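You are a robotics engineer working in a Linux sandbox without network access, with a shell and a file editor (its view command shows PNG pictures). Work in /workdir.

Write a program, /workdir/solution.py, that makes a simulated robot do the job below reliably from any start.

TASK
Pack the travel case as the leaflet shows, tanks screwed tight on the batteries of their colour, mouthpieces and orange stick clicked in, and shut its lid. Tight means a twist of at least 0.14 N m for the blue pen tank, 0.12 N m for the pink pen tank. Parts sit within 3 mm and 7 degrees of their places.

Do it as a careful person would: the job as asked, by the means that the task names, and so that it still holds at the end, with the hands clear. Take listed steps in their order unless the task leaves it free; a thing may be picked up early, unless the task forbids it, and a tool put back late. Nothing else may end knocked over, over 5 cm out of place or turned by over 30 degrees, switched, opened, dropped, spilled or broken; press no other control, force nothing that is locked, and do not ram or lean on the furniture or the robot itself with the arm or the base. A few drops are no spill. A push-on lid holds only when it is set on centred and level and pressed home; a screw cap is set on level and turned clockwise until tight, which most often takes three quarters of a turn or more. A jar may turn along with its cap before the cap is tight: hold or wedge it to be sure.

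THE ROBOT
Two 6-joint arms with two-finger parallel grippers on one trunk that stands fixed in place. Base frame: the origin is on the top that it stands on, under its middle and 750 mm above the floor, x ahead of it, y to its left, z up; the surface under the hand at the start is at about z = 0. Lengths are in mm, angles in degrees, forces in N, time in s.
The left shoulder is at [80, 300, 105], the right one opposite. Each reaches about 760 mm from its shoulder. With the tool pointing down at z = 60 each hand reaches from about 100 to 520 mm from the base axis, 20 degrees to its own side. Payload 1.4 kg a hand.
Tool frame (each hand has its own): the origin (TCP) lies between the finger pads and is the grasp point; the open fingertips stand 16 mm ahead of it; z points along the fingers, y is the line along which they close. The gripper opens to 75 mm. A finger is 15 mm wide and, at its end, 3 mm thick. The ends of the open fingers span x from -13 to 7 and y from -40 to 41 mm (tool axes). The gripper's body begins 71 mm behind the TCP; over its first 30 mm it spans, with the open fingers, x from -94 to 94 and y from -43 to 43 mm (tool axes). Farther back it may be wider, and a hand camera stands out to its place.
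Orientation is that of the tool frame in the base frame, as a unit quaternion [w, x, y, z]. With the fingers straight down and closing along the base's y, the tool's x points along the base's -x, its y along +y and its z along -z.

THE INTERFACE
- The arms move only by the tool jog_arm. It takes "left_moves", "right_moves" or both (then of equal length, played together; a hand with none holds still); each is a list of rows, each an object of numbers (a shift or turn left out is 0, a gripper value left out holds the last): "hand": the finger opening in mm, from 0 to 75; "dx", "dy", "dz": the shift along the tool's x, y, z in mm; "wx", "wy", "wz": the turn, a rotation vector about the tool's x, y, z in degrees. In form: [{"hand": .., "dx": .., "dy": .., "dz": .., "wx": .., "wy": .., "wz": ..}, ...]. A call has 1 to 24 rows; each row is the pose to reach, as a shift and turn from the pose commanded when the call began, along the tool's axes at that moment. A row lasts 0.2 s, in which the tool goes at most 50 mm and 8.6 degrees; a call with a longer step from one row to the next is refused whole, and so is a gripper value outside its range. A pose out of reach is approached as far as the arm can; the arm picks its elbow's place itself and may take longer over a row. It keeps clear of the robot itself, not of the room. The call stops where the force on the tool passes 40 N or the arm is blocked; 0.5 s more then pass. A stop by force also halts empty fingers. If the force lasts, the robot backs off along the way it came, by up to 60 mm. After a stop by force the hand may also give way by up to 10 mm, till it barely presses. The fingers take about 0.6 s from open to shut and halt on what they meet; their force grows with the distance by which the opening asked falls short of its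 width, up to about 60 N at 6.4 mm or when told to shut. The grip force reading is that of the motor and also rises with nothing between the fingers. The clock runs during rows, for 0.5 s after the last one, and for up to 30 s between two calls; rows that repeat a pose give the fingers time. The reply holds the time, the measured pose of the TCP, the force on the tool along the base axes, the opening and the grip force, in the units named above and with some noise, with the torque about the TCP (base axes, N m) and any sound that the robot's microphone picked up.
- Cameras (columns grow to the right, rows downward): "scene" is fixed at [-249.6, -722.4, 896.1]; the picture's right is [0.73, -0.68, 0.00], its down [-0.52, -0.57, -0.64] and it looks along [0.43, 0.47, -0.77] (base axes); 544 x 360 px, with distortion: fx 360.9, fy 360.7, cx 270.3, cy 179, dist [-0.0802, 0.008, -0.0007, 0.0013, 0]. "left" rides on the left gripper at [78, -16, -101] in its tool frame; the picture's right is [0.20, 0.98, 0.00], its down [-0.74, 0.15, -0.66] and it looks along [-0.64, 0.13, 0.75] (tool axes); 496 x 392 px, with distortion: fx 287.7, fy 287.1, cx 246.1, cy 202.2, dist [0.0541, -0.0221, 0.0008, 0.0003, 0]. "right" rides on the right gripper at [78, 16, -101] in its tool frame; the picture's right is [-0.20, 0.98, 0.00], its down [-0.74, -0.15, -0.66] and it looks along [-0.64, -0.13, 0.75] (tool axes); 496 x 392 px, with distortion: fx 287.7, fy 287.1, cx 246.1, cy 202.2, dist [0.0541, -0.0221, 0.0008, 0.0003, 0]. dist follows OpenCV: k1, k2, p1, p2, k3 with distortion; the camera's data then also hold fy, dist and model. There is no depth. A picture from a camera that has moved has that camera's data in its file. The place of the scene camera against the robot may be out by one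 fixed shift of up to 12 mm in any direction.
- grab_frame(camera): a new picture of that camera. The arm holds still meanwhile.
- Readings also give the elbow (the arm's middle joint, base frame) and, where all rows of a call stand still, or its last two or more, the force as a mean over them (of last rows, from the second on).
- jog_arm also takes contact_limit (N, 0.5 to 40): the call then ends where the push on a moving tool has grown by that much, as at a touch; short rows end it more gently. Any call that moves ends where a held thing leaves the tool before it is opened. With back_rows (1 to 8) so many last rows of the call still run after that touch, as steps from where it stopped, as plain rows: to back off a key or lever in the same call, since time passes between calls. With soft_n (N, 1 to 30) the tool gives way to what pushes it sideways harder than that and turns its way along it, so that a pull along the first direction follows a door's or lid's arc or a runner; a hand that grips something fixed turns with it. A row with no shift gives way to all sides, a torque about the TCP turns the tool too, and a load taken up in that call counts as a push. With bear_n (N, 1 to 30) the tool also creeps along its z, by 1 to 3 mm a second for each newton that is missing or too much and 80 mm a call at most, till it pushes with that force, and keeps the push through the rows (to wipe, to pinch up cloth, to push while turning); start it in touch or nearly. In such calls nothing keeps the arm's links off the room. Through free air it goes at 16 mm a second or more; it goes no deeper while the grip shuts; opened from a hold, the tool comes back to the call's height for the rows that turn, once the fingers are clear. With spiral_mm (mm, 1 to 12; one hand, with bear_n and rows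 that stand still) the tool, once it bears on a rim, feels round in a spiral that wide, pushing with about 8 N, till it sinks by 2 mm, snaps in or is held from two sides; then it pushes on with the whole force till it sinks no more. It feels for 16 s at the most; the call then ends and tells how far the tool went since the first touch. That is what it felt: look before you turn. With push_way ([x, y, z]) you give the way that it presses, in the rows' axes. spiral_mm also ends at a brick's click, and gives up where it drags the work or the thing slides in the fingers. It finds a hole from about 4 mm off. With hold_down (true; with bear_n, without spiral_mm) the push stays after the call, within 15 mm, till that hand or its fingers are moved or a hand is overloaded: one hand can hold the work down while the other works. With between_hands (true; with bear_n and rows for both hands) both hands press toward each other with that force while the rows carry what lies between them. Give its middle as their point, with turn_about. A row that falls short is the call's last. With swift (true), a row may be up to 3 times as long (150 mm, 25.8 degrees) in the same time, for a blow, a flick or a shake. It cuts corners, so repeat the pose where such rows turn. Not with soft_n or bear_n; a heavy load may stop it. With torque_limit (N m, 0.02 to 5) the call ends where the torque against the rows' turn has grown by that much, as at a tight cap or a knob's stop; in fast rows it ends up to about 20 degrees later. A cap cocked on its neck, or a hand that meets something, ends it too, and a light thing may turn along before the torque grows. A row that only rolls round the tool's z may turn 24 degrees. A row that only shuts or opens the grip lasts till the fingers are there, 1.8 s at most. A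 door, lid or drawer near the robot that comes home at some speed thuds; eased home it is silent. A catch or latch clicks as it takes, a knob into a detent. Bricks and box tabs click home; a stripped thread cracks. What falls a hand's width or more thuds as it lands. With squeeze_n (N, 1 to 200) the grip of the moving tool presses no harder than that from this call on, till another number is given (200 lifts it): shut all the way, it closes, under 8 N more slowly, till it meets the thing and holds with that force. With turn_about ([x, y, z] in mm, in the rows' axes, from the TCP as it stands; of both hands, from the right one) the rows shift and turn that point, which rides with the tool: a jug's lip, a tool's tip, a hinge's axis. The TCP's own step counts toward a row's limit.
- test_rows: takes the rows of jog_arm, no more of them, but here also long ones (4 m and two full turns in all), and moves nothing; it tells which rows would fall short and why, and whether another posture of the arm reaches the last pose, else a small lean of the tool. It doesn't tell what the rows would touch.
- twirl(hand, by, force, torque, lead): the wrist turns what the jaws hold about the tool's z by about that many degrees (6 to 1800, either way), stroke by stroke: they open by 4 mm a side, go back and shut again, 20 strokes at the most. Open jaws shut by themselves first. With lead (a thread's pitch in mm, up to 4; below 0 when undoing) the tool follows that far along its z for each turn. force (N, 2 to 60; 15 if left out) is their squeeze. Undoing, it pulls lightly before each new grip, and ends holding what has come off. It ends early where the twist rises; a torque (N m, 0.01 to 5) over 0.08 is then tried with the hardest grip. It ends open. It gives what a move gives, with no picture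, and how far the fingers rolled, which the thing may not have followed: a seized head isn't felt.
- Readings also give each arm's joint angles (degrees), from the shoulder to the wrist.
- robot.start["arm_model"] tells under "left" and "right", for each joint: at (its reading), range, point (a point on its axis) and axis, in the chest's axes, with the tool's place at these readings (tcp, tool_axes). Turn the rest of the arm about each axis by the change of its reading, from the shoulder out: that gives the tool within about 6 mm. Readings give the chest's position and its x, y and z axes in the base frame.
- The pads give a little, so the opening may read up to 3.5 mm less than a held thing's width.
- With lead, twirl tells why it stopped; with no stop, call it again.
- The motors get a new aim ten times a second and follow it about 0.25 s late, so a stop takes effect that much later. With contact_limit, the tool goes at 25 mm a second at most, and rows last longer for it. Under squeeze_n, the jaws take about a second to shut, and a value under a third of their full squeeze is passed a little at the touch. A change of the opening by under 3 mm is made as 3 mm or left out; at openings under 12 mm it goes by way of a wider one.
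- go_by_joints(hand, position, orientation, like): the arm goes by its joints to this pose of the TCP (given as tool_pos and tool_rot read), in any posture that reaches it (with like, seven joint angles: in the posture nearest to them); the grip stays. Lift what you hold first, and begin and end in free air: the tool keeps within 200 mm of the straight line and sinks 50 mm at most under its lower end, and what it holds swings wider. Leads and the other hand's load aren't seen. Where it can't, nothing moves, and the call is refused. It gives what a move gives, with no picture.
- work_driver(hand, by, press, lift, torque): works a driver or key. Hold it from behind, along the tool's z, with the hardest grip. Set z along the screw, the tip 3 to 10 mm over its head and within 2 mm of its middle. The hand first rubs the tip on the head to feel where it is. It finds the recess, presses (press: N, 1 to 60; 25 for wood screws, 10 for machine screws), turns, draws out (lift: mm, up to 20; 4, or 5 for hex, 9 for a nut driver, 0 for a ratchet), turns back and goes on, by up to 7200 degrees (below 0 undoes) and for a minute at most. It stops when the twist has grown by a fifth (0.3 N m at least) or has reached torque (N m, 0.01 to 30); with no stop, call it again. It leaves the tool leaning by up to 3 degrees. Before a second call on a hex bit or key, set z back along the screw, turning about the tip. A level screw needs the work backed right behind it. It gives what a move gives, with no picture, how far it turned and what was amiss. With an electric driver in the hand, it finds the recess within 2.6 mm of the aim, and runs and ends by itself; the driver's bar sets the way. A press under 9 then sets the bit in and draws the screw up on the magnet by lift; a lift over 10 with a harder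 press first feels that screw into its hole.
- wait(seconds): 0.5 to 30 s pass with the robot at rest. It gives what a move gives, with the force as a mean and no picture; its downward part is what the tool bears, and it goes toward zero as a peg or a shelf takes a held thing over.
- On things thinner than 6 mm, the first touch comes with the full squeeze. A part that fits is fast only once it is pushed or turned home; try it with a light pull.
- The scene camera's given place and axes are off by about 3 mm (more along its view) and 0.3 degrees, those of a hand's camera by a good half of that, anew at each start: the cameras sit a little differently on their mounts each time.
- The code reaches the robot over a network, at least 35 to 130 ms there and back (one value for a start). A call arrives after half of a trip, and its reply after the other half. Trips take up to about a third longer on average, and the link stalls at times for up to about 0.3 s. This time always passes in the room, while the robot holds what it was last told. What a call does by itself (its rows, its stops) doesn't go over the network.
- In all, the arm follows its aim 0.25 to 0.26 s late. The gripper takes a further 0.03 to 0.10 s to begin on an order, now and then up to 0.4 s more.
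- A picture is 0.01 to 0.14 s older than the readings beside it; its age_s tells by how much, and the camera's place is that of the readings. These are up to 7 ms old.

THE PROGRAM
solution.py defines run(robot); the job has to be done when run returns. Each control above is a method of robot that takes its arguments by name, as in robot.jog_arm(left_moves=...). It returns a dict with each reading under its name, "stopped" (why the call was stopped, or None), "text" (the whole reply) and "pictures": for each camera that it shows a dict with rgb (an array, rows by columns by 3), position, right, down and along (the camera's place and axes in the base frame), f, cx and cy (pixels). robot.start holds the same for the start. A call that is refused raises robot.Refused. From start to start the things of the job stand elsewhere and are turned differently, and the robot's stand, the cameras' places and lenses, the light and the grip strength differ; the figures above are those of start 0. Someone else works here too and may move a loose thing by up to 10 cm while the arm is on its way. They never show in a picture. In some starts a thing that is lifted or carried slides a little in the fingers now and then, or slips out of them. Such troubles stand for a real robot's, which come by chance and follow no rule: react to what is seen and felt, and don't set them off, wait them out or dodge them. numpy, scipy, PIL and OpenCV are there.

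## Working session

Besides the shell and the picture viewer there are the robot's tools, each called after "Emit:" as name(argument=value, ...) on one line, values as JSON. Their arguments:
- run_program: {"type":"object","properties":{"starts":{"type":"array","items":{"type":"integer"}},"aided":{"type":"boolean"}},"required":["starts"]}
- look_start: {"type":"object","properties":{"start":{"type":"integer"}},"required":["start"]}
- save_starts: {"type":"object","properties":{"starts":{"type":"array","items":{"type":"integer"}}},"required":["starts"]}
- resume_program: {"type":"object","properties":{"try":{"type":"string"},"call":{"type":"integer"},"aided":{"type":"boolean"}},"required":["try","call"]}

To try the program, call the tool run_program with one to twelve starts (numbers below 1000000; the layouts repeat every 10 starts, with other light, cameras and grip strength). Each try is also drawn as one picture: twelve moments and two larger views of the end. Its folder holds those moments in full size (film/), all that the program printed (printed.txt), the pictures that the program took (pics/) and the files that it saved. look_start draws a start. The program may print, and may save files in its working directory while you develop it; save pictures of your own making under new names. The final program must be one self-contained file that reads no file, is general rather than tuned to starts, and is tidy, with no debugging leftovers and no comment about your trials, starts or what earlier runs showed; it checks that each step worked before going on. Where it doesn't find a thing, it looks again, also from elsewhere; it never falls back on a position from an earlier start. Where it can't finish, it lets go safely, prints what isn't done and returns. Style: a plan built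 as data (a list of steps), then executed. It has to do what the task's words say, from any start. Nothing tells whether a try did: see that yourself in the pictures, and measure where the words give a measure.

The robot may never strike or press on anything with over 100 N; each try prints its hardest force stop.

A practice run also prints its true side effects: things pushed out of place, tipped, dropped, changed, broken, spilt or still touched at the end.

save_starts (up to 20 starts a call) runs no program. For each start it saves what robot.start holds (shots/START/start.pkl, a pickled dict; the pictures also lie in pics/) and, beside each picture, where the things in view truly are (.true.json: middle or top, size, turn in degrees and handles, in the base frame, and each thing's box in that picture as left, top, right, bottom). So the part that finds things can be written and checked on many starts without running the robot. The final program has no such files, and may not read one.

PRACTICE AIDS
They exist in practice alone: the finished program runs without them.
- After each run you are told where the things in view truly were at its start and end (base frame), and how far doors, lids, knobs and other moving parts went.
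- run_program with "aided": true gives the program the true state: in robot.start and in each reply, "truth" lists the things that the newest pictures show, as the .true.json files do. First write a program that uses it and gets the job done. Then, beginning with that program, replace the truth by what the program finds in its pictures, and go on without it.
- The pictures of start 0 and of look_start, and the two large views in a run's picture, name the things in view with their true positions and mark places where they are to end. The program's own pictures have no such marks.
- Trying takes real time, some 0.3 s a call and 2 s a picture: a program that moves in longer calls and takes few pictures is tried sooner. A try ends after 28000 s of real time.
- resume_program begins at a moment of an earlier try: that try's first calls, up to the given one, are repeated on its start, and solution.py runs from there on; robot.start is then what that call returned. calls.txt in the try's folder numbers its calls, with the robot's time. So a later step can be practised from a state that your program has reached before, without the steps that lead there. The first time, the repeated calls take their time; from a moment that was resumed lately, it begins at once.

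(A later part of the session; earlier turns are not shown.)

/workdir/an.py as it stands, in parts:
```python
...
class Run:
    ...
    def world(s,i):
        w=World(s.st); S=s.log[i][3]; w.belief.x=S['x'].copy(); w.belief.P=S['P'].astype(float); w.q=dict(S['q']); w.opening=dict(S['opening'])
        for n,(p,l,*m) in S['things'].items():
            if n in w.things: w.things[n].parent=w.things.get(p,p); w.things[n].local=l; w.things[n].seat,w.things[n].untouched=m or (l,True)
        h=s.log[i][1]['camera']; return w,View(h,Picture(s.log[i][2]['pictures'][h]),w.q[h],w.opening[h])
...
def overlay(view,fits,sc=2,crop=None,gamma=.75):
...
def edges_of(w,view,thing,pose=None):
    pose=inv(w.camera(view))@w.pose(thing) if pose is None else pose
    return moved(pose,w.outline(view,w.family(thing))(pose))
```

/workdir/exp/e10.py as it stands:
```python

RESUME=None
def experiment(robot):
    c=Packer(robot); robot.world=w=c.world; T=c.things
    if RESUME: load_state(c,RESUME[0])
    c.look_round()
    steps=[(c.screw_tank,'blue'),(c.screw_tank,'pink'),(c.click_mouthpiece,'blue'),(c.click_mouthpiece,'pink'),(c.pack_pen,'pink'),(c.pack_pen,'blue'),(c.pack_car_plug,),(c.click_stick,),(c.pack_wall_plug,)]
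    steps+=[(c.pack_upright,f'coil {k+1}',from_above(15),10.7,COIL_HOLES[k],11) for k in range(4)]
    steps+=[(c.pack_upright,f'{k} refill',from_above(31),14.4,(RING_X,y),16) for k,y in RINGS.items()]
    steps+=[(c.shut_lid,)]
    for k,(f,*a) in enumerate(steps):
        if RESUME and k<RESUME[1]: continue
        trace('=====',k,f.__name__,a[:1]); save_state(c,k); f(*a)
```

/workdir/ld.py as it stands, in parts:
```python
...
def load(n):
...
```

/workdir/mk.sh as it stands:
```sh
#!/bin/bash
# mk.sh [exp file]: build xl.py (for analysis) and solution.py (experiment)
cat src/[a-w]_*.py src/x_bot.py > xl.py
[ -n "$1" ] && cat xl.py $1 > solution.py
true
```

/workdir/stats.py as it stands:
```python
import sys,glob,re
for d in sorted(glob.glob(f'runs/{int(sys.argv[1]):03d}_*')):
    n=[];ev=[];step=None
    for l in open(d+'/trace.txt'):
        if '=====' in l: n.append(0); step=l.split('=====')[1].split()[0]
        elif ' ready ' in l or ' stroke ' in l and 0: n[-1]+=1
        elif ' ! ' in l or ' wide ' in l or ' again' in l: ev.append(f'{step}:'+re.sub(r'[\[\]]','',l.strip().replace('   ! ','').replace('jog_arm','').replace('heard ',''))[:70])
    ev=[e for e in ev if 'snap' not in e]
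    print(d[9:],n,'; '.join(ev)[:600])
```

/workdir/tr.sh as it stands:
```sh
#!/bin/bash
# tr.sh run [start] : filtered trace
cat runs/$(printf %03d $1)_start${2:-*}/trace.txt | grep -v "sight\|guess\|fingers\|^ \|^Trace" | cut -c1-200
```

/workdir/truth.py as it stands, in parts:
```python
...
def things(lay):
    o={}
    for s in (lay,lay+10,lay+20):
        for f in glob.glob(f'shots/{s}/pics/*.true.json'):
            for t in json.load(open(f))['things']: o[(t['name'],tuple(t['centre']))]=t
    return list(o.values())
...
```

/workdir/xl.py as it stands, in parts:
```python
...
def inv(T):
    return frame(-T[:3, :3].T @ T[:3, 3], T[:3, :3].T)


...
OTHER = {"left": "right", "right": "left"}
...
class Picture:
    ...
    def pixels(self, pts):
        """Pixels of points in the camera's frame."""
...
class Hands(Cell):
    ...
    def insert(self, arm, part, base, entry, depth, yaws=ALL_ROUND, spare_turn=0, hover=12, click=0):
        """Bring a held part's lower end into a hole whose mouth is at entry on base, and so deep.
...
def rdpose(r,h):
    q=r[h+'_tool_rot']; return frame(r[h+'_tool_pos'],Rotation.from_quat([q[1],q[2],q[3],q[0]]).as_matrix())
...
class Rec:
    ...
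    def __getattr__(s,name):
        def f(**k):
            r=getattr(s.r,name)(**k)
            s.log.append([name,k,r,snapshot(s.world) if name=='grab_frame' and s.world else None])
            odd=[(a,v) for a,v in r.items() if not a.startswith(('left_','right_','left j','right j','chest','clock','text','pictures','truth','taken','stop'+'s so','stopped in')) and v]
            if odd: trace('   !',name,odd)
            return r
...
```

```bash
cd /workdir && sed -i "s/'truth','taken',/'truth','taken','head pan',/" src/x_bot.py && sed -i 's/grep -v "sight/grep -v "head pan\\|sight/' tr.sh && sed -i "s/ev=\[e for e in ev if 'snap' not in e\]/ev=[e for e in ev if 'snap' not in e and 'head pan' not in e]/" stats.py && cat > tq.py <<'E'
import sys,pickle,numpy as np,glob
from xl import *
# tq.py run start from to : readings in calls
d=glob.glob(f'runs/{int(sys.argv[1]):03d}_start{sys.argv[2]}')[0]
st,log=pickle.load(open(d+'/log.pkl','rb'))
for i in range(int(sys.argv[3]),int(sys.argv[4])):
    n,k,r,_=log[i]
    if n=='grab_frame': print(i,'pic',k['camera']); continue
    h='left' if 'left_moves' in k else 'right'; o=OTHER[h]
    T=rdpose(r,h); U=rdpose(r,o); R=T[:3,:3]
    f=lambda v:' '.join('%6.1f'%x for x in v); g=lambda v:' '.join('%5.2f'%x for x in v)
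    print(i,h[0],len(k[h+'_moves']),'w %.1f %.1f'%(r[h+'_gripper_width'],r[o+'_gripper_width']),'roll %4.0f'%r[h+'_joint angles'][6],'| F',f(np.array(r[h+'_force'])@U[:3,:3]),'|',f(np.array(r[o+'_force'])@U[:3,:3]),'| T',g(np.array(r[h+'_wrist_torque'])@U[:3,:3]),'|',g(np.array(r[o+'_wrist_torque'])@U[:3,:3]),'| rel',f((inv(U)@T)[:3,3]),(r['stopped'] or '')[:30])
E
./mk.sh exp/e10.py; python3 - <<'E'
import pickle
st,log=pickle.load(open('/workdir/runs/026_start26/log.pkl','rb'))
print([k for k in st.keys()]); print(st['pictures'].keys()); print(st['text'][:1500])
E
./tr.sh 26 26 | head -32 | tail -16; python3 tq.py 26 26 108 159
```

```text
['stopped', 'text', 'clock', 'left_tool_pos', 'left_tool_rot', 'left_force', 'left_wrist_torque', 'left_gripper_width', 'left_finger_force', 'left_joint angles', 'left_elbow', 'right_tool_pos', 'right_tool_rot', 'right_force', 'right_wrist_torque', 'right_gripper_width', 'right_finger_force', 'right_joint angles', 'right_elbow', 'chest position', 'chest axes', 'head pan, tilt', 'pictures', 'arm_model']
dict_keys(['scene', 'right', 'left'])
clock: 0.0
left_tool_pos: [309.4, 296.4, 113.1]
left_tool_rot: [0.001, 0.0, 1.0, -0.004]
left_force: [0.0, 0.0, -0.9]
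left_wrist_torque: [0.01, -0.02, 0.01]
left_gripper_width: 75.1
left_finger_force: 0.0
left_joint angles: [0.5, 4.6, 0.0, 102.6, 72.7, 89.5, 0.5]
left_elbow: [100.9, 299.9, 368.3]
right_tool_pos: [157.7, -545.4, 117.1]
right_tool_rot: [-0.004, 0.002, 1.0, -0.003]
right_force: [-0.3, 0.2, -0.4]
right_wrist_torque: [0.02, 0.02, 0.0]
right_gripper_width: 75.1
right_finger_force: 0.1
right_joint angles: [-59.7, 2.5, 0.0, 104.0, 73.5, 90.5, -59.5]
right_elbow: [76.1, -327.1, 368.8]
chest position: [0.0, 0.0, 104.9]
chest axes: [[1.0, 0.0, 0.0], [0.0, 1.0, 0.0], [0.0, 0.0, 1.0]]
head pan, tilt: [-19.8, 62.5]
78 offered 0.93 221 [-0.01 -0.88 -0.33 0.27 0.42 -0.01]
80 offered 0.95 210 [-0.31 -0.67 0.84 0.58 0.40 -0.01]
85 taken 12.50 [-44.38 0.00 9.65] [57.30 -0.00 -0.02] [-0.80 -0.40 -0.20]
88 load blue battery 0.91 174 [0.14 0.03 0.14 0.00 -0.15 -0.19] [-44.24 0.17 9.67] [57.30 -0.19 0.13]
100 load blue battery 0.84 169 [-0.57 0.14 0.13 0.01 -0.31 0.03] [-44.94 0.12 9.54] [57.30 0.03 0.29]
112 load blue battery 0.84 165 [-0.93 0.24 0.36 0.01 -0.85 0.23] [-45.30 0.06 9.36] [57.29 0.23 0.83]
124 load blue battery 0.85 166 [-1.14 0.14 0.59 0.01 -1.46 0.65] [-45.49 -0.37 9.11] [57.28 0.65 1.44]
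136 load blue battery 0.52 112 [0.88 -0.16 0.18 -0.01 -0.61 -1.33] [-43.48 0.87 9.36] [57.28 -1.33 0.59]
148 load blue battery 0.56 124 [0.09 -0.07 2.46 -0.01 0.48 -1.76] [-44.27 1.29 12.48] [57.27 -1.76 -0.50]
160 load blue battery 0.34 40 [-0.25 0.10 0.18 0.01 -1.33 0.38] [-44.61 -0.20 8.80] [57.28 0.38 1.32]
168 load blue battery 0.11 20 [0.79 0.22 0.33 0.01 -0.17 1.29] [-43.57 -0.78 9.85] [57.29 1.29 0.15]
176 load blue battery 0.08 17 [0.88 0.26 0.11 0.01 -1.00 1.25] [-43.48 -0.71 8.99] [57.28 1.25 0.98]
184 load blue battery 0.11 20 [0.65 0.19 0.28 0.01 0.17 1.02] [-43.73 -0.60 10.06] [57.29 1.02 -0.19]
192 load blue battery 0.08 14 [0.88 0.26 -0.01 0.01 0.58 1.34] [-43.49 -0.77 10.09] [57.28 1.34 -0.60]
200 load blue battery 0.11 20 [0.68 0.19 0.32 0.01 -0.74 1.00] [-43.69 -0.59 9.39] [57.29 1.00 0.73]
205 Traceback (most recent call last):
108 l 8 w 12.8 12.5 roll  -92 | F   -0.1    1.1   -1.1 |    0.0   -0.7   -0.5 | T  0.01  0.08  0.03 | -0.05 -0.07 -0.06 | rel   76.7    5.5  -17.3 
109 l 1 w 25.8 12.5 roll  -92 | F   -0.9   -0.1   -1.6 |   -0.7   -0.9    0.1 | T  0.03  0.04  0.02 | -0.07 -0.08 -0.05 | rel   76.7    5.4  -17.3 
110 l 1 w 25.8 12.5 roll  -92 | F   -1.4    0.2   -0.7 |    0.3   -0.7   -1.4 | T  0.03  0.03  0.00 | -0.01 -0.07 -0.07 | rel   76.7    5.4  -17.3 
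111 pic left
112 l 24 w 25.8 12.5 roll   82 | F    0.3    0.3   -1.7 |    0.2   -0.4   -0.6 | T -0.08  0.12 -0.01 | -0.04 -0.07 -0.02 | rel   75.5    3.7  -19.5 
113 l 2 w 25.8 12.5 roll   98 | F    0.1    0.9   -2.0 |   -0.3   -0.2    0.7 | T -0.00  0.10  0.03 | -0.06 -0.07 -0.06 | rel   76.4    4.2  -20.1 
114 l 1 w 12.8 12.5 roll   98 | F    0.4    1.1   -1.0 |    0.6   -0.6   -0.3 | T -0.02  0.04  0.03 | -0.02 -0.02 -0.02 | rel   76.0    1.7  -19.8 
115 l 1 w 12.8 12.5 roll   98 | F    0.4    0.8   -0.8 |   -0.1   -0.7    0.4 | T -0.01  0.03  0.05 | -0.08 -0.06 -0.06 | rel   76.0    1.7  -19.8 
116 l 8 w 12.8 12.5 roll   58 | F    0.7    1.3   -0.8 |   -0.4   -0.3   -0.5 | T  0.06 -0.01  0.06 | -0.04 -0.06 -0.02 | rel   73.7    1.3  -17.8 
117 l 8 w 12.8 12.5 roll   21 | F    0.3    1.2   -0.1 |   -0.0   -0.8    0.2 | T  0.01  0.00  0.04 | -0.07 -0.06 -0.05 | rel   72.6    1.4  -16.5 
118 l 8 w 12.8 12.5 roll  -16 | F    0.3    1.2   -0.4 |    0.4   -1.1   -0.6 | T  0.04 -0.02  0.07 | -0.04 -0.02 -0.10 | rel   72.9    2.5  -15.6 
119 l 8 w 12.8 12.5 roll  -53 | F   -0.4    0.8   -0.8 |    0.4   -0.2    0.6 | T  0.00  0.03  0.03 | -0.05 -0.08 -0.05 | rel   74.3    3.5  -16.0 
120 l 8 w 12.8 12.5 roll  -92 | F   -1.1    0.2   -0.4 |   -0.9   -0.4   -0.7 | T  0.06 -0.01  0.03 | -0.07  0.02  0.03 | rel   75.9    5.2  -17.0 
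121 l 1 w 25.8 12.5 roll  -92 | F    0.2   -0.3   -1.0 |   -0.2   -0.5    0.4 | T  0.01  0.02 -0.03 | -0.04 -0.07  0.02 | rel   76.1    5.5  -17.0 
122 l 1 w 25.8 12.5 roll  -92 | F    0.0   -0.0    0.1 |    0.4    0.5   -0.5 | T  0.00  0.01  0.01 | -0.00 -0.09 -0.01 | rel   76.0    5.6  -17.0 
123 pic left
124 l 24 w 25.8 12.5 roll   74 | F    0.7   -1.1    0.9 |    0.4   -0.2   -0.8 | T -0.05  0.07 -0.02 | -0.01 -0.05 -0.00 | rel   75.3    3.2  -17.7 
125 l 3 w 25.8 12.5 roll   97 | F   -0.5    0.1    0.8 |   -0.3   -0.3   -1.1 | T -0.07 -0.04 -0.03 | -0.05 -0.06  0.04 | rel   76.8    3.6  -19.7 
126 l 1 w 12.5 12.5 roll   97 | F    0.2    0.7   -1.3 |   -0.8    0.5   -0.1 | T -0.05  0.05  0.04 | -0.04 -0.08  0.01 | rel   76.1    3.2  -17.6 
127 l 1 w 12.5 12.5 roll   97 | F   -0.3   -0.5   -0.7 |   -0.4   -0.2   -0.1 | T -0.01  0.02 -0.01 |  0.03 -0.06  0.00 | rel   76.1    3.1  -17.7 
128 l 8 w 12.8 12.5 roll   58 | F    0.7   -0.3    0.3 |    0.4    0.1    0.5 | T  0.06 -0.06 -0.03 | -0.09  0.02  0.04 | rel   73.5    2.0  -16.8 
129 l 8 w 12.8 12.5 roll   20 | F    2.7   -1.6    0.6 |   -1.7    0.3   -0.8 | T  0.10 -0.02 -0.05 | -0.01 -0.01 -0.06 | rel   72.4    3.3  -15.0 
130 l 8 w 12.8 12.5 roll  -16 | F    0.2    1.4    0.2 |    0.4    0.8    0.6 | T  0.02  0.07 -0.00 | -0.09 -0.16  0.03 | rel   72.6    3.3  -15.0 
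131 l 8 w 12.8 12.5 roll  -54 | F   -0.1    0.8   -0.2 |    0.3    0.2   -0.1 | T  0.10 -0.01  0.03 | -0.08 -0.02  0.06 | rel   74.2    4.0  -15.4 
132 l 8 w 12.8 12.5 roll  -93 | F   -0.2    1.0   -1.1 |    0.3    0.5    0.8 | T  0.02 -0.10 -0.11 | -0.01  0.02  0.14 | rel   75.8    5.6  -16.4 
133 l 1 w 25.8 12.5 roll  -93 | F   -0.5   -0.3   -0.6 |   -0.7    0.0    0.7 | T  0.02  0.02 -0.00 | -0.06 -0.08  0.04 | rel   75.7    6.7  -16.1 
134 l 1 w 25.8 12.5 roll  -93 | F   -0.0   -0.1   -0.4 |   -0.1    0.1    0.3 | T  0.01  0.02  0.00 | -0.04 -0.08  0.05 | rel   75.7    6.7  -16.1 
135 pic left
136 l 24 w 25.8 12.5 roll   81 | F   -0.2    2.4   -2.9 |    0.2   -0.3    0.2 | T -0.09  0.02  0.11 | -0.03 -0.07  0.06 | rel   75.5    3.3  -18.1 
137 l 2 w 25.8 12.5 roll   96 | F   -1.5    0.5    0.2 |   -0.5    0.2    0.3 | T -0.10 -0.06 -0.04 | -0.02 -0.04  0.03 | rel   76.0    3.8  -18.6 
138 l 1 w 12.8 12.5 roll   97 | F    0.0    0.5   -0.6 |   -1.0    0.2   -0.6 | T  0.00 -0.03  0.04 | -0.03  0.03  0.06 | rel   75.8    2.2  -18.0 
139 l 1 w 12.8 12.5 roll   97 | F   -0.8    0.8   -0.9 |   -0.6    0.1    0.3 | T -0.03 -0.03  0.01 | -0.02 -0.00  0.08 | rel   75.8    2.3  -18.0 
140 l 8 w 12.8 12.5 roll   58 | F    1.8   -0.2    0.2 |    0.3    0.0   -0.2 | T  0.02 -0.08 -0.09 | -0.05 -0.00  0.14 | rel   73.7    1.4  -16.3 
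141 l 8 w 12.8 12.5 roll   20 | F    3.0   -0.8    0.7 |   -1.1    0.2   -0.9 | T  0.04 -0.13 -0.13 | -0.08  0.00  0.14 | rel   72.1    2.2  -15.3 
142 l 8 w 12.8 12.8 roll  -16 | F    0.1    1.2   -1.4 |   -0.3    0.4   -0.7 | T  0.23 -0.01 -0.05 | -0.19  0.04  0.14 | rel   72.4    3.3  -15.3 
143 l 8 w 12.8 12.8 roll  -53 | F   -0.0    0.7   -0.9 |   -0.8    0.2   -1.1 | T  0.22 -0.04  0.02 | -0.17  0.03  0.09 | rel   73.9    4.3  -15.2 
144 l 8 w 12.8 12.8 roll  -92 | F    0.5    0.5   -1.0 |   -0.7   -0.1   -0.4 | T  0.15 -0.01  0.01 | -0.14 -0.01  0.12 | rel   75.7    5.8  -14.7 
145 l 1 w 25.8 12.8 roll  -93 | F    0.1    1.2   -1.7 |   -0.1   -0.5   -0.3 | T -0.00  0.07  0.02 | -0.05 -0.05  0.07 | rel   75.7    6.8  -15.7 
146 l 1 w 25.8 12.8 roll  -93 | F    0.2    0.7   -1.1 |   -0.6    0.1    0.6 | T  0.06  0.01  0.01 | -0.07 -0.08  0.01 | rel   75.7    6.7  -15.6 
147 pic left
148 l 24 w 25.8 12.8 roll   75 | F   -0.9    0.3    0.7 |    0.1    0.1   -0.4 | T -0.06 -0.03 -0.03 | -0.06 -0.04  0.06 | rel   75.9    0.6  -19.1 
149 l 3 w 25.8 12.8 roll   98 | F   -0.1    3.3   -3.5 |    1.0   -0.6    0.5 | T -0.10  0.11  0.01 | -0.06 -0.04  0.04 | rel   77.7    1.8  -18.5 
150 l 1 w 12.8 12.8 roll   98 | F    0.7   -0.1    0.5 |    0.0   -0.2   -0.4 | T  0.02 -0.01 -0.04 |  0.03 -0.02  0.09 | rel   77.4    1.0  -18.0 
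151 l 1 w 12.8 12.8 roll   98 | F    1.0    0.1   -0.9 |   -0.3    0.5   -0.6 | T  0.02 -0.02 -0.08 |  0.01 -0.07  0.04 | rel   77.4    1.0  -18.0 
152 l 8 w 12.8 12.8 roll   60 | F    1.8    0.2    0.3 |    0.1   -0.2   -1.0 | T  0.25 -0.08  0.01 | -0.20  0.03  0.09 | rel   75.1   -1.0  -16.7 
153 l 8 w 12.8 12.8 roll   22 | F    1.9   -0.5    1.0 |   -0.4   -0.4   -0.2 | T  0.20 -0.04 -0.04 | -0.13 -0.03  0.03 | rel   73.9   -0.9  -14.8 
154 l 8 w 12.8 12.5 roll  -14 | F    0.2    0.5    0.8 |   -1.4    0.1    0.6 | T  0.16  0.07  0.15 | -0.11 -0.02 -0.08 | rel   74.1    0.7  -11.8 
155 l 8 w 12.8 12.5 roll  -51 | F   -0.1    2.3   -0.5 |   -0.4    0.4   -0.7 | T  0.29  0.09  0.33 | -0.23 -0.05 -0.25 | rel   75.4    3.1  -13.3 
156 l 8 w 12.8 0.0 roll  -91 | F   -0.6    0.2   -2.6 |   -0.9   -0.7   -0.9 | T  0.06  0.11  0.05 | -0.05 -0.10 -0.09 | rel   75.1   -1.3   -7.3 stopped in row 8 (right hand):
157 l 1 w 25.8 0.0 roll  -91 | F    0.2   -0.3   -1.0 |   -0.1   -0.2   -0.1 | T -0.03  0.05  0.02 |  0.00 -0.01 -0.03 | rel   75.6   -3.2   -4.6 
158 l 1 w 25.8 0.0 roll  -91 | F   -0.9    0.5   -0.4 |    0.5   -1.1    0.2 | T  0.03  0.08  0.06 |  0.01 -0.05 -0.03 | rel   75.6   -3.1   -4.6 
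```

```bash
cd /workdir && cat > tw.py <<'E'
import sys,pickle,numpy as np,glob,re
from xl import *
# twists in tighten for a run
for d in sorted(glob.glob(f'runs/{int(sys.argv[1]):03d}_*')):
    st,log=pickle.load(open(d+'/log.pkl','rb')); seq=[]; out=[]
    for n,k,r,_ in log:
        if n!='jog_arm': continue
        h='left' if 'left_moves' in k else 'right'; o=OTHER[h]
        if 10<r[h+'_gripper_width']<14 and 10<r[o+'_gripper_width']<14 and abs(k[h+'_moves'][-1]['wz'])>15:
            z=-rdpose(r,h)[:3,2]; seq.append((np.array(r[h+'_wrist_torque'])@z,-np.array(r[o+'_wrist_torque'])@z,r[h+'_finger_force'],r[o+'_finger_force']))
        elif seq and r[o+'_gripper_width']>20: out.append(np.array(seq)); seq=[]
    if seq: out.append(np.array(seq))
    for s in out:
        m=s[:,:2].mean(1); k=np.argmax(m>0.13)
        print(d[9:],len(s),k,'free %.3f %.3f'%tuple(s[:k-1,:2].mean(0)),'sd %.3f max %.2f'%(m[:k-1].std(),m[:k-1].max()),'| F %.0f %.0f |'%tuple(s[-1,2:]),' '.join('%.0f/%.0f'%(100*a,100*b) for a,b in s[k-1:k+9,:2]))
E
python3 tw.py 26; python3 tw.py 23 | head -12; python3 - <<'E'
import pickle
st,log=pickle.load(open('/workdir/runs/023_start10/log.pkl','rb'))
for e in log[330:420]:
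    if e[0]=='grab_frame':
        t=[t for t in e[2]['truth'] if 'tank' in t['name']]
        if t: print(t[0]); break
E
```

```text
start20 27 24 free 0.029 0.036 sd 0.015 max 0.06 | F 39 60 | 3/7 28/12 26/18 27/26
start20 26 23 free 0.043 0.058 sd 0.020 max 0.09 | F 42 60 | 6/6 19/20 28/24 28/20
start21 27 25 free 0.039 0.030 sd 0.020 max 0.07 | F 50 50 | 16/10 27/23 17/17
start21 26 23 free 0.045 0.034 sd 0.015 max 0.07 | F 50 50 | 11/5 24/19 25/22 19/12
start22 25 22 free 0.024 0.006 sd 0.014 max 0.04 | F 53 52 | 5/1 26/16 26/14 21/20
start23 26 23 free 0.042 0.030 sd 0.019 max 0.06 | F 50 50 | 13/11 23/19 16/18 26/19
start23 25 22 free 0.038 0.046 sd 0.015 max 0.07 | F 50 50 | 3/4 24/17 27/26 31/21
start24 25 22 free 0.031 0.039 sd 0.022 max 0.07 | F 52 52 | 3/2 19/12 26/12 27/17
start24 26 23 free 0.034 0.032 sd 0.014 max 0.07 | F 52 52 | 2/8 29/25 28/17 14/15
start25 26 23 free 0.040 0.020 sd 0.017 max 0.06 | F 51 51 | 7/9 22/18 28/21 21/17
start25 25 22 free 0.047 0.039 sd 0.014 max 0.06 | F 51 51 | -0/7 19/16 24/21 30/26
start26 29 22 free 0.039 0.056 sd 0.019 max 0.09 | F 52 51 | 3/6 22/18 22/16 15/13 25/19 20/13 16/11 30/24
start27 25 22 free 0.040 0.012 sd 0.018 max 0.09 | F 48 56 | 1/5 26/23 31/18 30/19
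start27 25 22 free 0.043 -0.012 sd 0.014 max 0.04 | F 48 56 | 2/3 26/22 16/17 27/17
start28 25 22 free 0.038 0.025 sd 0.014 max 0.06 | F 52 52 | 2/5 28/22 26/20 24/28
start28 26 22 free 0.030 0.047 sd 0.016 max 0.07 | F 52 52 | 2/6 18/9 13/14 24/20 31/25
start29 25 22 free 0.038 0.029 sd 0.019 max 0.07 | F 45 54 | 7/3 28/20 28/22 28/21
start29 25 22 free 0.039 0.010 sd 0.013 max 0.04 | F 45 54 | 8/-0 21/18 27/19 21/13
start10 25 22 free 0.035 0.047 sd 0.015 max 0.07 | F 34 60 | 8/5 23/18 25/23 32/25
start10 30 23 free 0.036 0.026 sd 0.017 max 0.07 | F 31 60 | 9/9 30/15 20/16 21/19 23/20 27/21 32/23 4/3
start11 30 22 free 0.041 0.042 sd 0.024 max 0.09 | F 34 50 | 4/4 18/14 26/16 15/14 24/17 22/20 19/16 20/13 28/14
start11 30 23 free 0.048 0.037 sd 0.015 max 0.07 | F 32 50 | 14/11 21/13 14/4 27/21 26/19 26/23 25/18 15/16
start12 30 22 free 0.026 -0.003 sd 0.017 max 0.04 | F 35 52 | 3/0 22/12 24/15 25/15 24/19 30/24 23/15 22/16 28/19
start12 28 22 free 0.029 -0.005 sd 0.018 max 0.05 | F 33 52 | 0/-2 28/18 24/21 19/10 28/23 25/23 28/18
start13 30 23 free 0.034 0.023 sd 0.015 max 0.06 | F 37 50 | 3/3 20/10 25/18 26/21 22/21 21/16 20/19 25/15
start13 30 23 free 0.015 0.044 sd 0.017 max 0.06 | F 33 49 | 8/7 25/15 20/14 24/14 16/16 19/14 24/13 25/18
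start14 30 23 free 0.026 0.024 sd 0.012 max 0.05 | F 35 52 | 9/11 19/12 23/15 28/16 21/17 17/15 20/17 25/20
start14 30 22 free 0.035 0.046 sd 0.011 max 0.06 | F 35 52 | 0/1 14/12 25/23 27/15 24/21 18/14 24/19 16/16 25/15
start15 40 23 free 0.029 0.034 sd 0.015 max 0.06 | F 51 52 | 4/7 20/18 28/18 15/9 16/17 15/15 14/9 27/16 25/21 17/12
start15 35 23 free 0.047 0.042 sd 0.018 max 0.07 | F 36 51 | 9/10 27/20 24/20 29/20 21/14 14/18 20/17 16/11 21/16 28/26
{'name': 'blue pen tank', 'centre': [207.0, 107.0, 97.0], 'size': [14.0, 14.0, 45.0], 'yaw': -116.0, 'tilt': 0, 'foot_top_z': [74.0, 119.0]}
```

```bash
cd /workdir && ./tr.sh 26 22 | sed -n 16,42p; echo; ./tr.sh 26 27 | sed -n '/===== 7/,$p' | head -64
```

```text
75 offered 0.94 227 [-0.64 1.51 1.37 0.81 0.60 -0.03]
77 offered 0.93 222 [0.27 0.03 0.41 0.63 0.39 -0.00]
79 offered 0.94 218 [0.27 -0.02 0.39 0.53 0.23 -0.00]
86 taken 12.70 [-45.03 -0.00 9.35] [57.30 0.00 -0.10] [0.40 1.30 -0.20]
89 load blue battery 0.86 163 [0.47 -0.61 0.37 -0.06 -0.10 0.33] [-44.55 -0.87 9.64] [57.30 0.33 -0.00]
101 load blue battery 0.87 151 [0.43 -0.30 0.48 -0.03 -0.03 0.15] [-44.60 -0.42 9.81] [57.30 0.15 -0.07]
113 load blue battery 0.89 155 [0.10 -0.06 0.54 -0.01 0.09 0.32] [-44.93 -0.31 9.96] [57.30 0.32 -0.19]
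125 load blue battery 0.88 154 [-0.28 0.09 0.57 0.01 0.29 0.70] [-45.31 -0.46 10.15] [57.29 0.70 -0.40]
137 load blue battery 0.85 149 [-0.32 0.23 1.13 0.02 0.49 0.94] [-45.34 -0.51 10.87] [57.29 0.94 -0.59]
146 stroke 4 [0.01 0.03 0.03 0.02 0.03 0.22 0.21 0.21]
151 load blue battery 0.53 65 [-0.22 0.22 0.15 0.29 -2.14 0.07] [-1.30 -0.28 108.78] [1.37 0.29 -57.28]
153 load blue battery 0.59 85 [-1.73 0.27 -0.79 -0.70 4.50 0.12] [8.60 1.49 107.29] [-5.26 -0.71 -57.05]
157 ready [0.43 -0.35]
158 sunk [0.51 0.16 -0.60] [0.30 -0.10 7.60]
165 ready [0.94 -0.11]
166 sunk [0.43 0.06 -0.32] [-0.20 1.30 7.60]
169 ready [0.28 -0.74]
170 sunk [-0.14 -1.25 -0.34] [1.70 2.00 8.50]
177 ready [1.65 0.04]
178 sunk [0.30 -1.51 -0.23] [-0.10 -0.80 4.10]
181 ready [0.38 0.04]
182 sunk [-0.12 -0.13 -0.36] [-0.70 -1.00 5.50]
184 ready [0.04 0.49]
185 sunk [-0.35 0.20 -0.66] [1.40 1.70 7.30]
192 ready [0.71 0.05]
193 sunk [-1.19 -2.70 -0.27] [1.40 -1.80 6.10]
199 ready [0.25 -0.01]

453 ===== 7 click_stick []
456 part stick 0.77 48 [0.07 -0.09 -0.00 0.18 -0.28 -0.10]
458 part stick 0.66 38 [-0.11 -0.06 -0.01 0.52 -0.13 -0.11]
464 grip stick 9.20 [0.29 -0.00 37.88] [-0.25 0.00 -57.30]
466 load stick 1.00 21 [0.04 -0.09 -0.02 -0.03 -0.07 -0.17] [0.29 -0.08 37.86] [-0.18 -0.03 -57.30]
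468 part wall plug 0.91 79 [-0.07 0.05 0.01 0.06 -0.09 0.49]
468 load stick 0.95 20 [-0.02 -0.06 0.01 0.08 -0.04 -0.07] [0.26 -0.10 37.89] [-0.21 0.08 -57.30]
470 part wall plug 0.92 70 [-0.02 0.10 0.02 0.49 -0.31 0.77]
471 ready [0.44 -0.18]
472 sunk [0.64 -0.20 -1.11] [-0.60 0.40 1.50]
473 sunk [0.46 -0.36 -2.42] [1.00 -0.10 5.20]
474 sunk [0.26 -0.43 -3.02] [0.70 0.00 6.20]
475 sunk [0.32 -0.64 -4.56] [0.10 -0.70 2.30]
476 sunk [0.36 -0.60 -5.25] [1.30 0.20 9.20]
477 sunk [0.09 -0.41 -5.97] [-1.80 -0.20 11.20]
478 sunk [0.98 -0.54 -6.58] [0.50 0.90 15.70]
479 sunk [-0.04 -0.02 -7.72] [-1.30 0.40 12.80]
480    ! jog_arm [[heard snap]]
480 sunk [0.07 -0.47 -10.93] [-2.00 1.60 13.30]
482 sunk [0.28 -0.24 -10.03] [0.00 -0.20 -0.60]
484 load wall plug 0.80 64 [0.31 -0.02 -0.16 -0.40 -1.04 -0.52] [-0.47 0.28 74.63] [0.83 -0.33 -57.29]
484 ===== 8 pack_wall_plug []
484 lean 24
484 meet 143.52 15.77 13
486 load wall plug 0.89 71 [0.21 -0.06 -0.46 -0.26 -0.64 -1.10] [-0.13 0.08 74.33] [0.43 -0.18 -57.30]
488 offered 0.75 76 [-0.04 -2.30 -1.79 -1.05 -0.16 -0.48]
490 offered 0.76 77 [0.03 -0.09 -1.23 -0.79 -0.21 -0.36]
492 offered 0.70 69 [-0.76 0.68 -0.11 -0.52 0.41 -0.04]
499 taken 29.40 [-28.34 0.00 28.36] [52.38 -0.00 -23.24] [-0.50 0.70 -1.10]
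504 load wall plug 0.84 75 [-0.13 0.37 -1.51 -0.39 0.56 -0.61] [-28.29 0.79 27.13] [52.15 -0.71 -23.74]
507 load wall plug 0.68 60 [-0.92 0.53 -0.71 -0.78 -0.93 0.39] [-29.56 0.58 27.19] [52.75 0.05 -22.38]
509 load wall plug 0.62 56 [-0.51 0.33 -0.88 -0.47 0.95 0.02] [-28.54 0.48 27.95] [51.98 -0.18 -24.10]
514 ready [0.53 1.01]
517 at [[-1.39 0.41 4.59] [-1.40 0.36 3.93]] [0.60 -3.00 2.20]
518 at [[-1.23 0.06 4.24] [-1.23 0.04 3.79]] [-0.20 -1.30 3.90]
520 load wall plug 0.67 47 [-0.73 0.16 -0.43 -0.02 1.02 0.78] [-28.73 -0.22 28.43] [51.95 0.70 -24.16]
520 at [[-2.21 0.28 4.24] [-2.23 -1.00 3.18]] [0.40 -1.50 3.50]
522 load wall plug 0.53 48 [-0.47 0.21 -0.92 -0.15 0.96 0.23] [-28.49 0.15 27.92] [51.98 0.14 -24.11]
523 ready [0.44 0.10]
526 at [[-1.81 0.68 4.34] [-1.81 0.25 3.70]] [0.40 -2.10 2.10]
527 at [[-1.39 -0.18 4.36] [-1.40 -0.20 3.49]] [0.90 -4.40 1.30]
529 load wall plug 0.68 47 [-0.72 0.11 -0.42 0.12 1.00 1.00] [-28.74 -0.42 28.43] [51.96 0.96 -24.14]
529 at [[-2.16 0.23 4.22] [-2.17 -0.33 3.10]] [0.60 2.30 2.40]
531 load wall plug 0.56 50 [-0.44 0.28 -0.93 -0.26 0.94 0.15] [-28.48 0.29 27.90] [51.99 0.03 -24.10]
532 ready [0.13 0.23]
535 at [[-1.46 0.68 4.73] [-1.47 0.27 3.87]] [0.80 -1.90 1.40]
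536 at [[-1.51 0.94 4.60] [-1.51 0.54 3.54]] [0.70 -2.80 3.50]
538 load wall plug 0.67 46 [-0.74 0.13 -0.40 0.07 0.95 0.92] [-28.77 -0.35 28.43] [51.98 0.87 -24.10]
538 at [[-1.87 0.29 4.23] [-1.89 -0.98 3.13]] [0.70 -4.10 4.60]
540 load wall plug 0.60 54 [-0.48 0.34 -0.85 -0.46 0.93 0.11] [-28.52 0.43 27.97] [51.99 -0.08 -24.09]
545 ready [0.43 0.80]
548 at [[-2.39 0.28 4.60] [-2.39 0.08 4.34]] [1.60 -1.80 2.50]
549 at [[-2.07 0.28 4.80] [-2.07 -0.01 3.93]] [1.60 -2.20 2.40]
551 load wall plug 0.64 45 [-0.70 0.19 -0.46 -0.06 1.00 0.66] [-28.72 -0.12 28.40] [51.96 0.57 -24.15]
551 at [[-2.34 0.12 4.08] [-2.35 -0.94 3.29]] [-1.10 1.50 1.20]
553 load wall plug 0.62 56 [-0.46 0.31 -0.89 -0.34 0.94 0.15] [-28.50 0.35 27.93] [51.99 -0.00 -24.09]
557 ready [0.43 0.29]
560 at [[-1.77 0.82 4.85] [-1.78 0.47 3.97]] [1.30 -2.40 1.30]
561 at [[-1.53 0.50 4.23] [-1.53 0.17 3.46]] [0.00 1.80 2.40]
563 load wall plug 0.63 44 [-0.69 0.18 -0.46 -0.09 1.00 0.58] [-28.70 -0.08 28.39] [51.96 0.49 -24.15]
563 at [[-1.96 0.11 4.06] [-1.97 -0.75 3.21]] [-0.10 -0.60 2.20]
565 load wall plug 0.56 50 [-0.45 0.27 -0.91 -0.19 0.92 0.24] [-28.49 0.21 27.90] [52.00 0.14 -24.08]
570 ready [0.50 -0.46]
573 at [[-1.82 -0.12 4.66] [-1.82 -0.30 4.14]] [0.90 -2.30 1.60]
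```

```bash
cd /workdir && cat an.py; ls runs/026_start27/pics | tail -8; for s in 20 21 23 24 25 29; do ./tr.sh 26 $s | sed -n '/===== 8/,/===== 9/p' | grep " at \| lies\|lean\|taken" | tail -5; done; python3 tq.py 26 22 136 153
```

```text
from ld import *
class Run:
    def __init__(s,n,start=None):
        s.d=glob.glob(f'runs/{int(n):03d}_*'+('' if start is None else f'start{start}'))[0]; s.st,s.log=pickle.load(open(s.d+'/log.pkl','rb'))
        s.pics=[i for i,e in enumerate(s.log) if e[0]=='grab_frame' and e[1]['camera']!='scene']
    def world(s,i):
        w=World(s.st); S=s.log[i][3]; w.belief.x=S['x'].copy(); w.belief.P=S['P'].astype(float); w.q=dict(S['q']); w.opening=dict(S['opening'])
        for n,(p,l,*m) in S['things'].items():
            if n in w.things: w.things[n].parent=w.things.get(p,p); w.things[n].local=l; w.things[n].seat,w.things[n].untouched=m or (l,True)
        h=s.log[i][1]['camera']; return w,View(h,Picture(s.log[i][2]['pictures'][h]),w.q[h],w.opening[h])
    def rgb(s,i): return s.log[i][2]['pictures'][s.log[i][1]['camera']]['rgb']
def overlay(view,fits,sc=2,crop=None,gamma=.75):
    "fits: list of camera-frame edge arrays; green = matched, red = not"
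    im=cv2.resize((255*(view.pic.rgb/255)**gamma).astype(np.uint8),None,fx=sc,fy=sc,interpolation=cv2.INTER_CUBIC)
    for E in fits:
        if not len(E): continue
        uv=view.pic.pixels(E[:,:3]); t,n,w=find_edges(view.pic,E,2); ok=(w>0)&(np.abs(np.sum((t-uv)*n,1))<.8)
        for p,o in zip(uv,ok):
            x,y=np.rint((p+.5)*sc-.5).astype(int); im[max(y,0):y+1+(sc>2),max(x,0):x+1+(sc>2)]=(0,255,0) if o else (255,0,0)
    if crop: im=im[crop[1]*sc:crop[3]*sc,crop[0]*sc:crop[2]*sc]
    return im
def edges_of(w,view,thing,pose=None):
    pose=inv(w.camera(view))@w.pose(thing) if pose is None else pose
    return moved(pose,w.outline(view,w.family(thing))(pose))
629_left.json
629_left.png
637_left.json
637_left.png
639_left.json
639_left.png
648_left.json
648_left.png
624 at [[-1.31 0.22 0.70] [-1.31 0.46 0.36]] [-1.70 0.10 1.40]
624 at [[-1.31 0.22 0.70] [-1.31 0.46 0.36]] [-1.70 0.10 1.40]
625 at [[-2.19 0.10 1.07] [-2.22 0.87 -0.85]] [-1.70 0.10 1.40]
625 at [[-2.19 0.10 1.07] [-2.22 0.87 -0.85]] [-1.70 0.10 1.40]
631 lies 0.91 60 [[-1.85 0.92 -3.77] [-1.96 0.60 0.22]]
563 at [[-1.63 0.26 1.65] [-1.63 0.18 1.15]] [-1.00 0.40 0.30]
563 at [[-1.63 0.26 1.65] [-1.63 0.18 1.15]] [-1.00 0.40 0.30]
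564 at [[-2.10 0.34 2.64] [-2.15 0.46 0.08]] [-1.00 0.40 0.30]
564 at [[-2.10 0.34 2.64] [-2.15 0.46 0.08]] [-1.00 0.40 0.30]
570 lies 0.95 70 [[-0.64 0.32 -2.85] [-0.78 0.48 1.71]]
549 at [[-1.25 0.14 2.15] [-1.25 -0.14 2.08]] [-1.00 0.00 0.60]
549 at [[-1.25 0.14 2.15] [-1.25 -0.14 2.08]] [-1.00 0.00 0.60]
550 at [[-1.33 0.37 2.66] [-1.34 0.54 1.33]] [-1.00 0.00 0.60]
550 at [[-1.33 0.37 2.66] [-1.34 0.54 1.33]] [-1.00 0.00 0.60]
556 lies 0.88 61 [[-0.87 -0.61 -2.47] [-0.94 0.57 0.61]]
532 at [[-1.39 -0.04 0.68] [-1.39 -0.01 0.07]] [-1.10 0.20 -0.30]
532 at [[-1.39 -0.04 0.68] [-1.39 -0.01 0.07]] [-1.10 0.20 -0.30]
533 at [[-2.30 -0.08 1.83] [-2.37 0.71 -1.16]] [-1.10 0.20 -0.30]
533 at [[-2.30 -0.08 1.83] [-2.37 0.71 -1.16]] [-1.10 0.20 -0.30]
539 lies 0.70 51 [[-0.37 -0.31 -0.94] [-0.38 0.73 -0.16]]
567 at [[-0.94 0.94 0.82] [-0.94 0.54 0.42]] [1.10 0.70 -0.20]
567 at [[-0.94 0.94 0.82] [-0.94 0.54 0.42]] [1.10 0.70 -0.20]
568 at [[-1.19 0.52 1.61] [-1.22 0.49 -0.26]] [1.10 0.70 -0.20]
568 at [[-1.19 0.52 1.61] [-1.22 0.49 -0.26]] [1.10 0.70 -0.20]
574 lies 0.90 66 [[-0.75 -0.15 -2.90] [-0.87 0.48 1.24]]
552 at [[-1.45 -0.34 2.77] [-1.45 -0.57 2.52]] [-0.70 1.20 0.20]
553 at [[-1.04 -0.22 1.28] [-1.05 -0.03 0.49]] [-0.90 1.70 1.10]
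554 at [[-1.19 0.60 1.72] [-1.21 0.31 0.47]] [-0.90 1.70 1.10]
554 at [[-1.19 0.60 1.72] [-1.21 0.31 0.47]] [-0.90 1.70 1.10]
560 lies 0.92 68 [[-0.72 0.53 -3.62] [-0.93 0.86 1.94]]
136 pic right
137 r 24 w 25.8 12.7 roll  -61 | F    0.9   -0.7   -3.8 |    0.2    0.1   -0.1 | T -0.02  0.10 -0.09 | -0.00 -0.03  0.07 | rel   68.4    1.1    2.8 
138 r 3 w 25.8 12.7 roll  -83 | F    0.3   -0.6    0.2 |    0.1    0.6   -1.0 | T -0.06  0.03 -0.05 |  0.03 -0.02  0.08 | rel   68.0    0.5    2.0 
139 r 1 w 12.7 12.7 roll  -82 | F   -0.2   -0.8   -0.6 |    0.0    0.1   -0.7 | T -0.01 -0.02 -0.04 |  0.02 -0.05  0.11 | rel   68.3    0.8    2.2 
140 r 1 w 12.7 12.7 roll  -82 | F   -0.1   -0.1   -1.1 |   -0.6    0.1   -0.9 | T  0.02  0.00 -0.03 |  0.02  0.00  0.09 | rel   68.3    0.8    2.2 
141 r 8 w 12.7 12.7 roll  -45 | F    0.5    0.1    1.0 |    0.6   -0.2   -0.6 | T  0.00  0.03 -0.03 | -0.03 -0.06  0.10 | rel   67.4    0.1    3.7 
142 r 8 w 12.7 12.7 roll   -9 | F    0.8   -0.3   -0.0 |   -0.3   -0.3   -0.2 | T  0.05  0.07  0.00 | -0.01 -0.01  0.13 | rel   67.0    0.6    4.2 
143 r 8 w 12.7 12.7 roll   26 | F    1.3   -1.4   -1.5 |   -0.7    0.5   -0.4 | T  0.26 -0.01 -0.10 | -0.17  0.00  0.26 | rel   67.5    2.1    4.8 
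144 r 8 w 12.7 12.7 roll   63 | F    0.4   -1.5   -1.2 |   -0.3    0.6   -0.8 | T  0.26  0.03 -0.14 | -0.15  0.08  0.28 | rel   68.2    3.7    4.4 
145 r 8 w 12.7 12.5 roll  103 | F    0.9   -1.0    0.4 |   -0.4    1.0   -1.0 | T  0.21  0.04 -0.10 | -0.20 -0.00  0.26 | rel   68.8    4.4    6.1 
146 l 1 w 39.5 12.7 roll   97 | F    0.9   -0.1    0.6 |   -0.6    1.1    0.8 | T -0.05 -0.02  0.06 |  0.04 -0.04 -0.10 | rel    0.3    5.5   69.0 
147 l 1 w 39.5 12.7 roll   97 | F    0.2   -0.9    0.5 |    0.0    0.5    0.5 | T -0.05  0.01  0.04 |  0.05 -0.07 -0.11 | rel    0.4    5.6   69.1 
148 l 4 w 39.5 12.7 roll   86 | F    0.4   -3.5   -0.5 |    0.4    0.2   -0.1 | T -0.04  0.01 -0.05 | -0.00 -0.08 -0.08 | rel   28.3   39.4   69.5 
149 l 18 w 39.5 12.7 roll    1 | F   -0.9   -5.7    2.4 |   -1.1    1.8    0.7 | T -0.07  0.03 -0.12 |  0.03 -0.08 -0.07 | rel  228.2  168.6  199.2 
150 pic right
151 r 22 w 12.7 39.5 roll   18 | F   -0.4   -0.5   -0.1 |    0.9   -1.2    1.5 | T  0.03  0.06 -0.01 |  0.01 -0.02 -0.03 | rel  288.4 -627.8  -57.2 
152 pic right
```

```bash
cd /workdir && cat ld.py | head -20; cat > /tmp/v.py <<'E'
import sys; sys.path.insert(0,'/workdir')
from an import *
ims=[]
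for s,i in ((20,630),(21,569),(25,573),(27,519),(27,521),(29,544)):
    R=Run(26,s); i=min(R.pics,key=lambda k:abs(k-i)); w,v=R.world(i); p=w.things['wall plug']
    E=edges_of(w,v,p); uv=v.pic.pixels(E[:,:3]); c=uv.mean(0).astype(int)
    x0,y0=max(c[0]-75,0),max(c[1]-75,0)
    ims.append(overlay(v,[E],3,(x0,y0,x0+140,y0+150))[::-1,::-1])
cv2.imwrite('/tmp/m.png',np.vstack([np.hstack(ims[:3]),np.hstack(ims[3:])])[...,::-1])
E
python3 /tmp/v.py
```

```text
from xl import *
import glob,sys
np.set_printoptions(precision=2,suppress=True,linewidth=170)
def load(n):
    d=glob.glob(f'runs/{int(n):03d}_*')[0]; st,log=pickle.load(open(d+'/log.pkl','rb'))
    pics=[];last=st
    for i,e in enumerate(log):
        r=e[2]
        if 'left_tool_pos' in r: last=r
        if e[0]=='grab_frame':
            h=e[1]['camera']; p=dict(r['pictures'][h]); p['hand']=h; p['rd']=last; p['i']=i; p['truth']=r.get('truth')
            p['T']=frame(p['position'],Rotation.from_matrix(np.array([p['right'],p['down'],p['along']]).T).as_matrix())
            p['cmd']=e[3] if len(e)>3 else None
            pics.append(p)
    return st,log,pics
def mont(ims,cols,out='v/a.png',sc=1,labels=None,flip=False):
    o=[]
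    for i,im in enumerate(ims):
        im=np.ascontiguousarray(im[::-1,::-1,::-1] if flip else im[:,:,::-1])
        if sc!=1: im=cv2.resize(im,None,fx=sc,fy=sc,interpolation=cv2.INTER_CUBIC if sc>1 else cv2.INTER_AREA)
```

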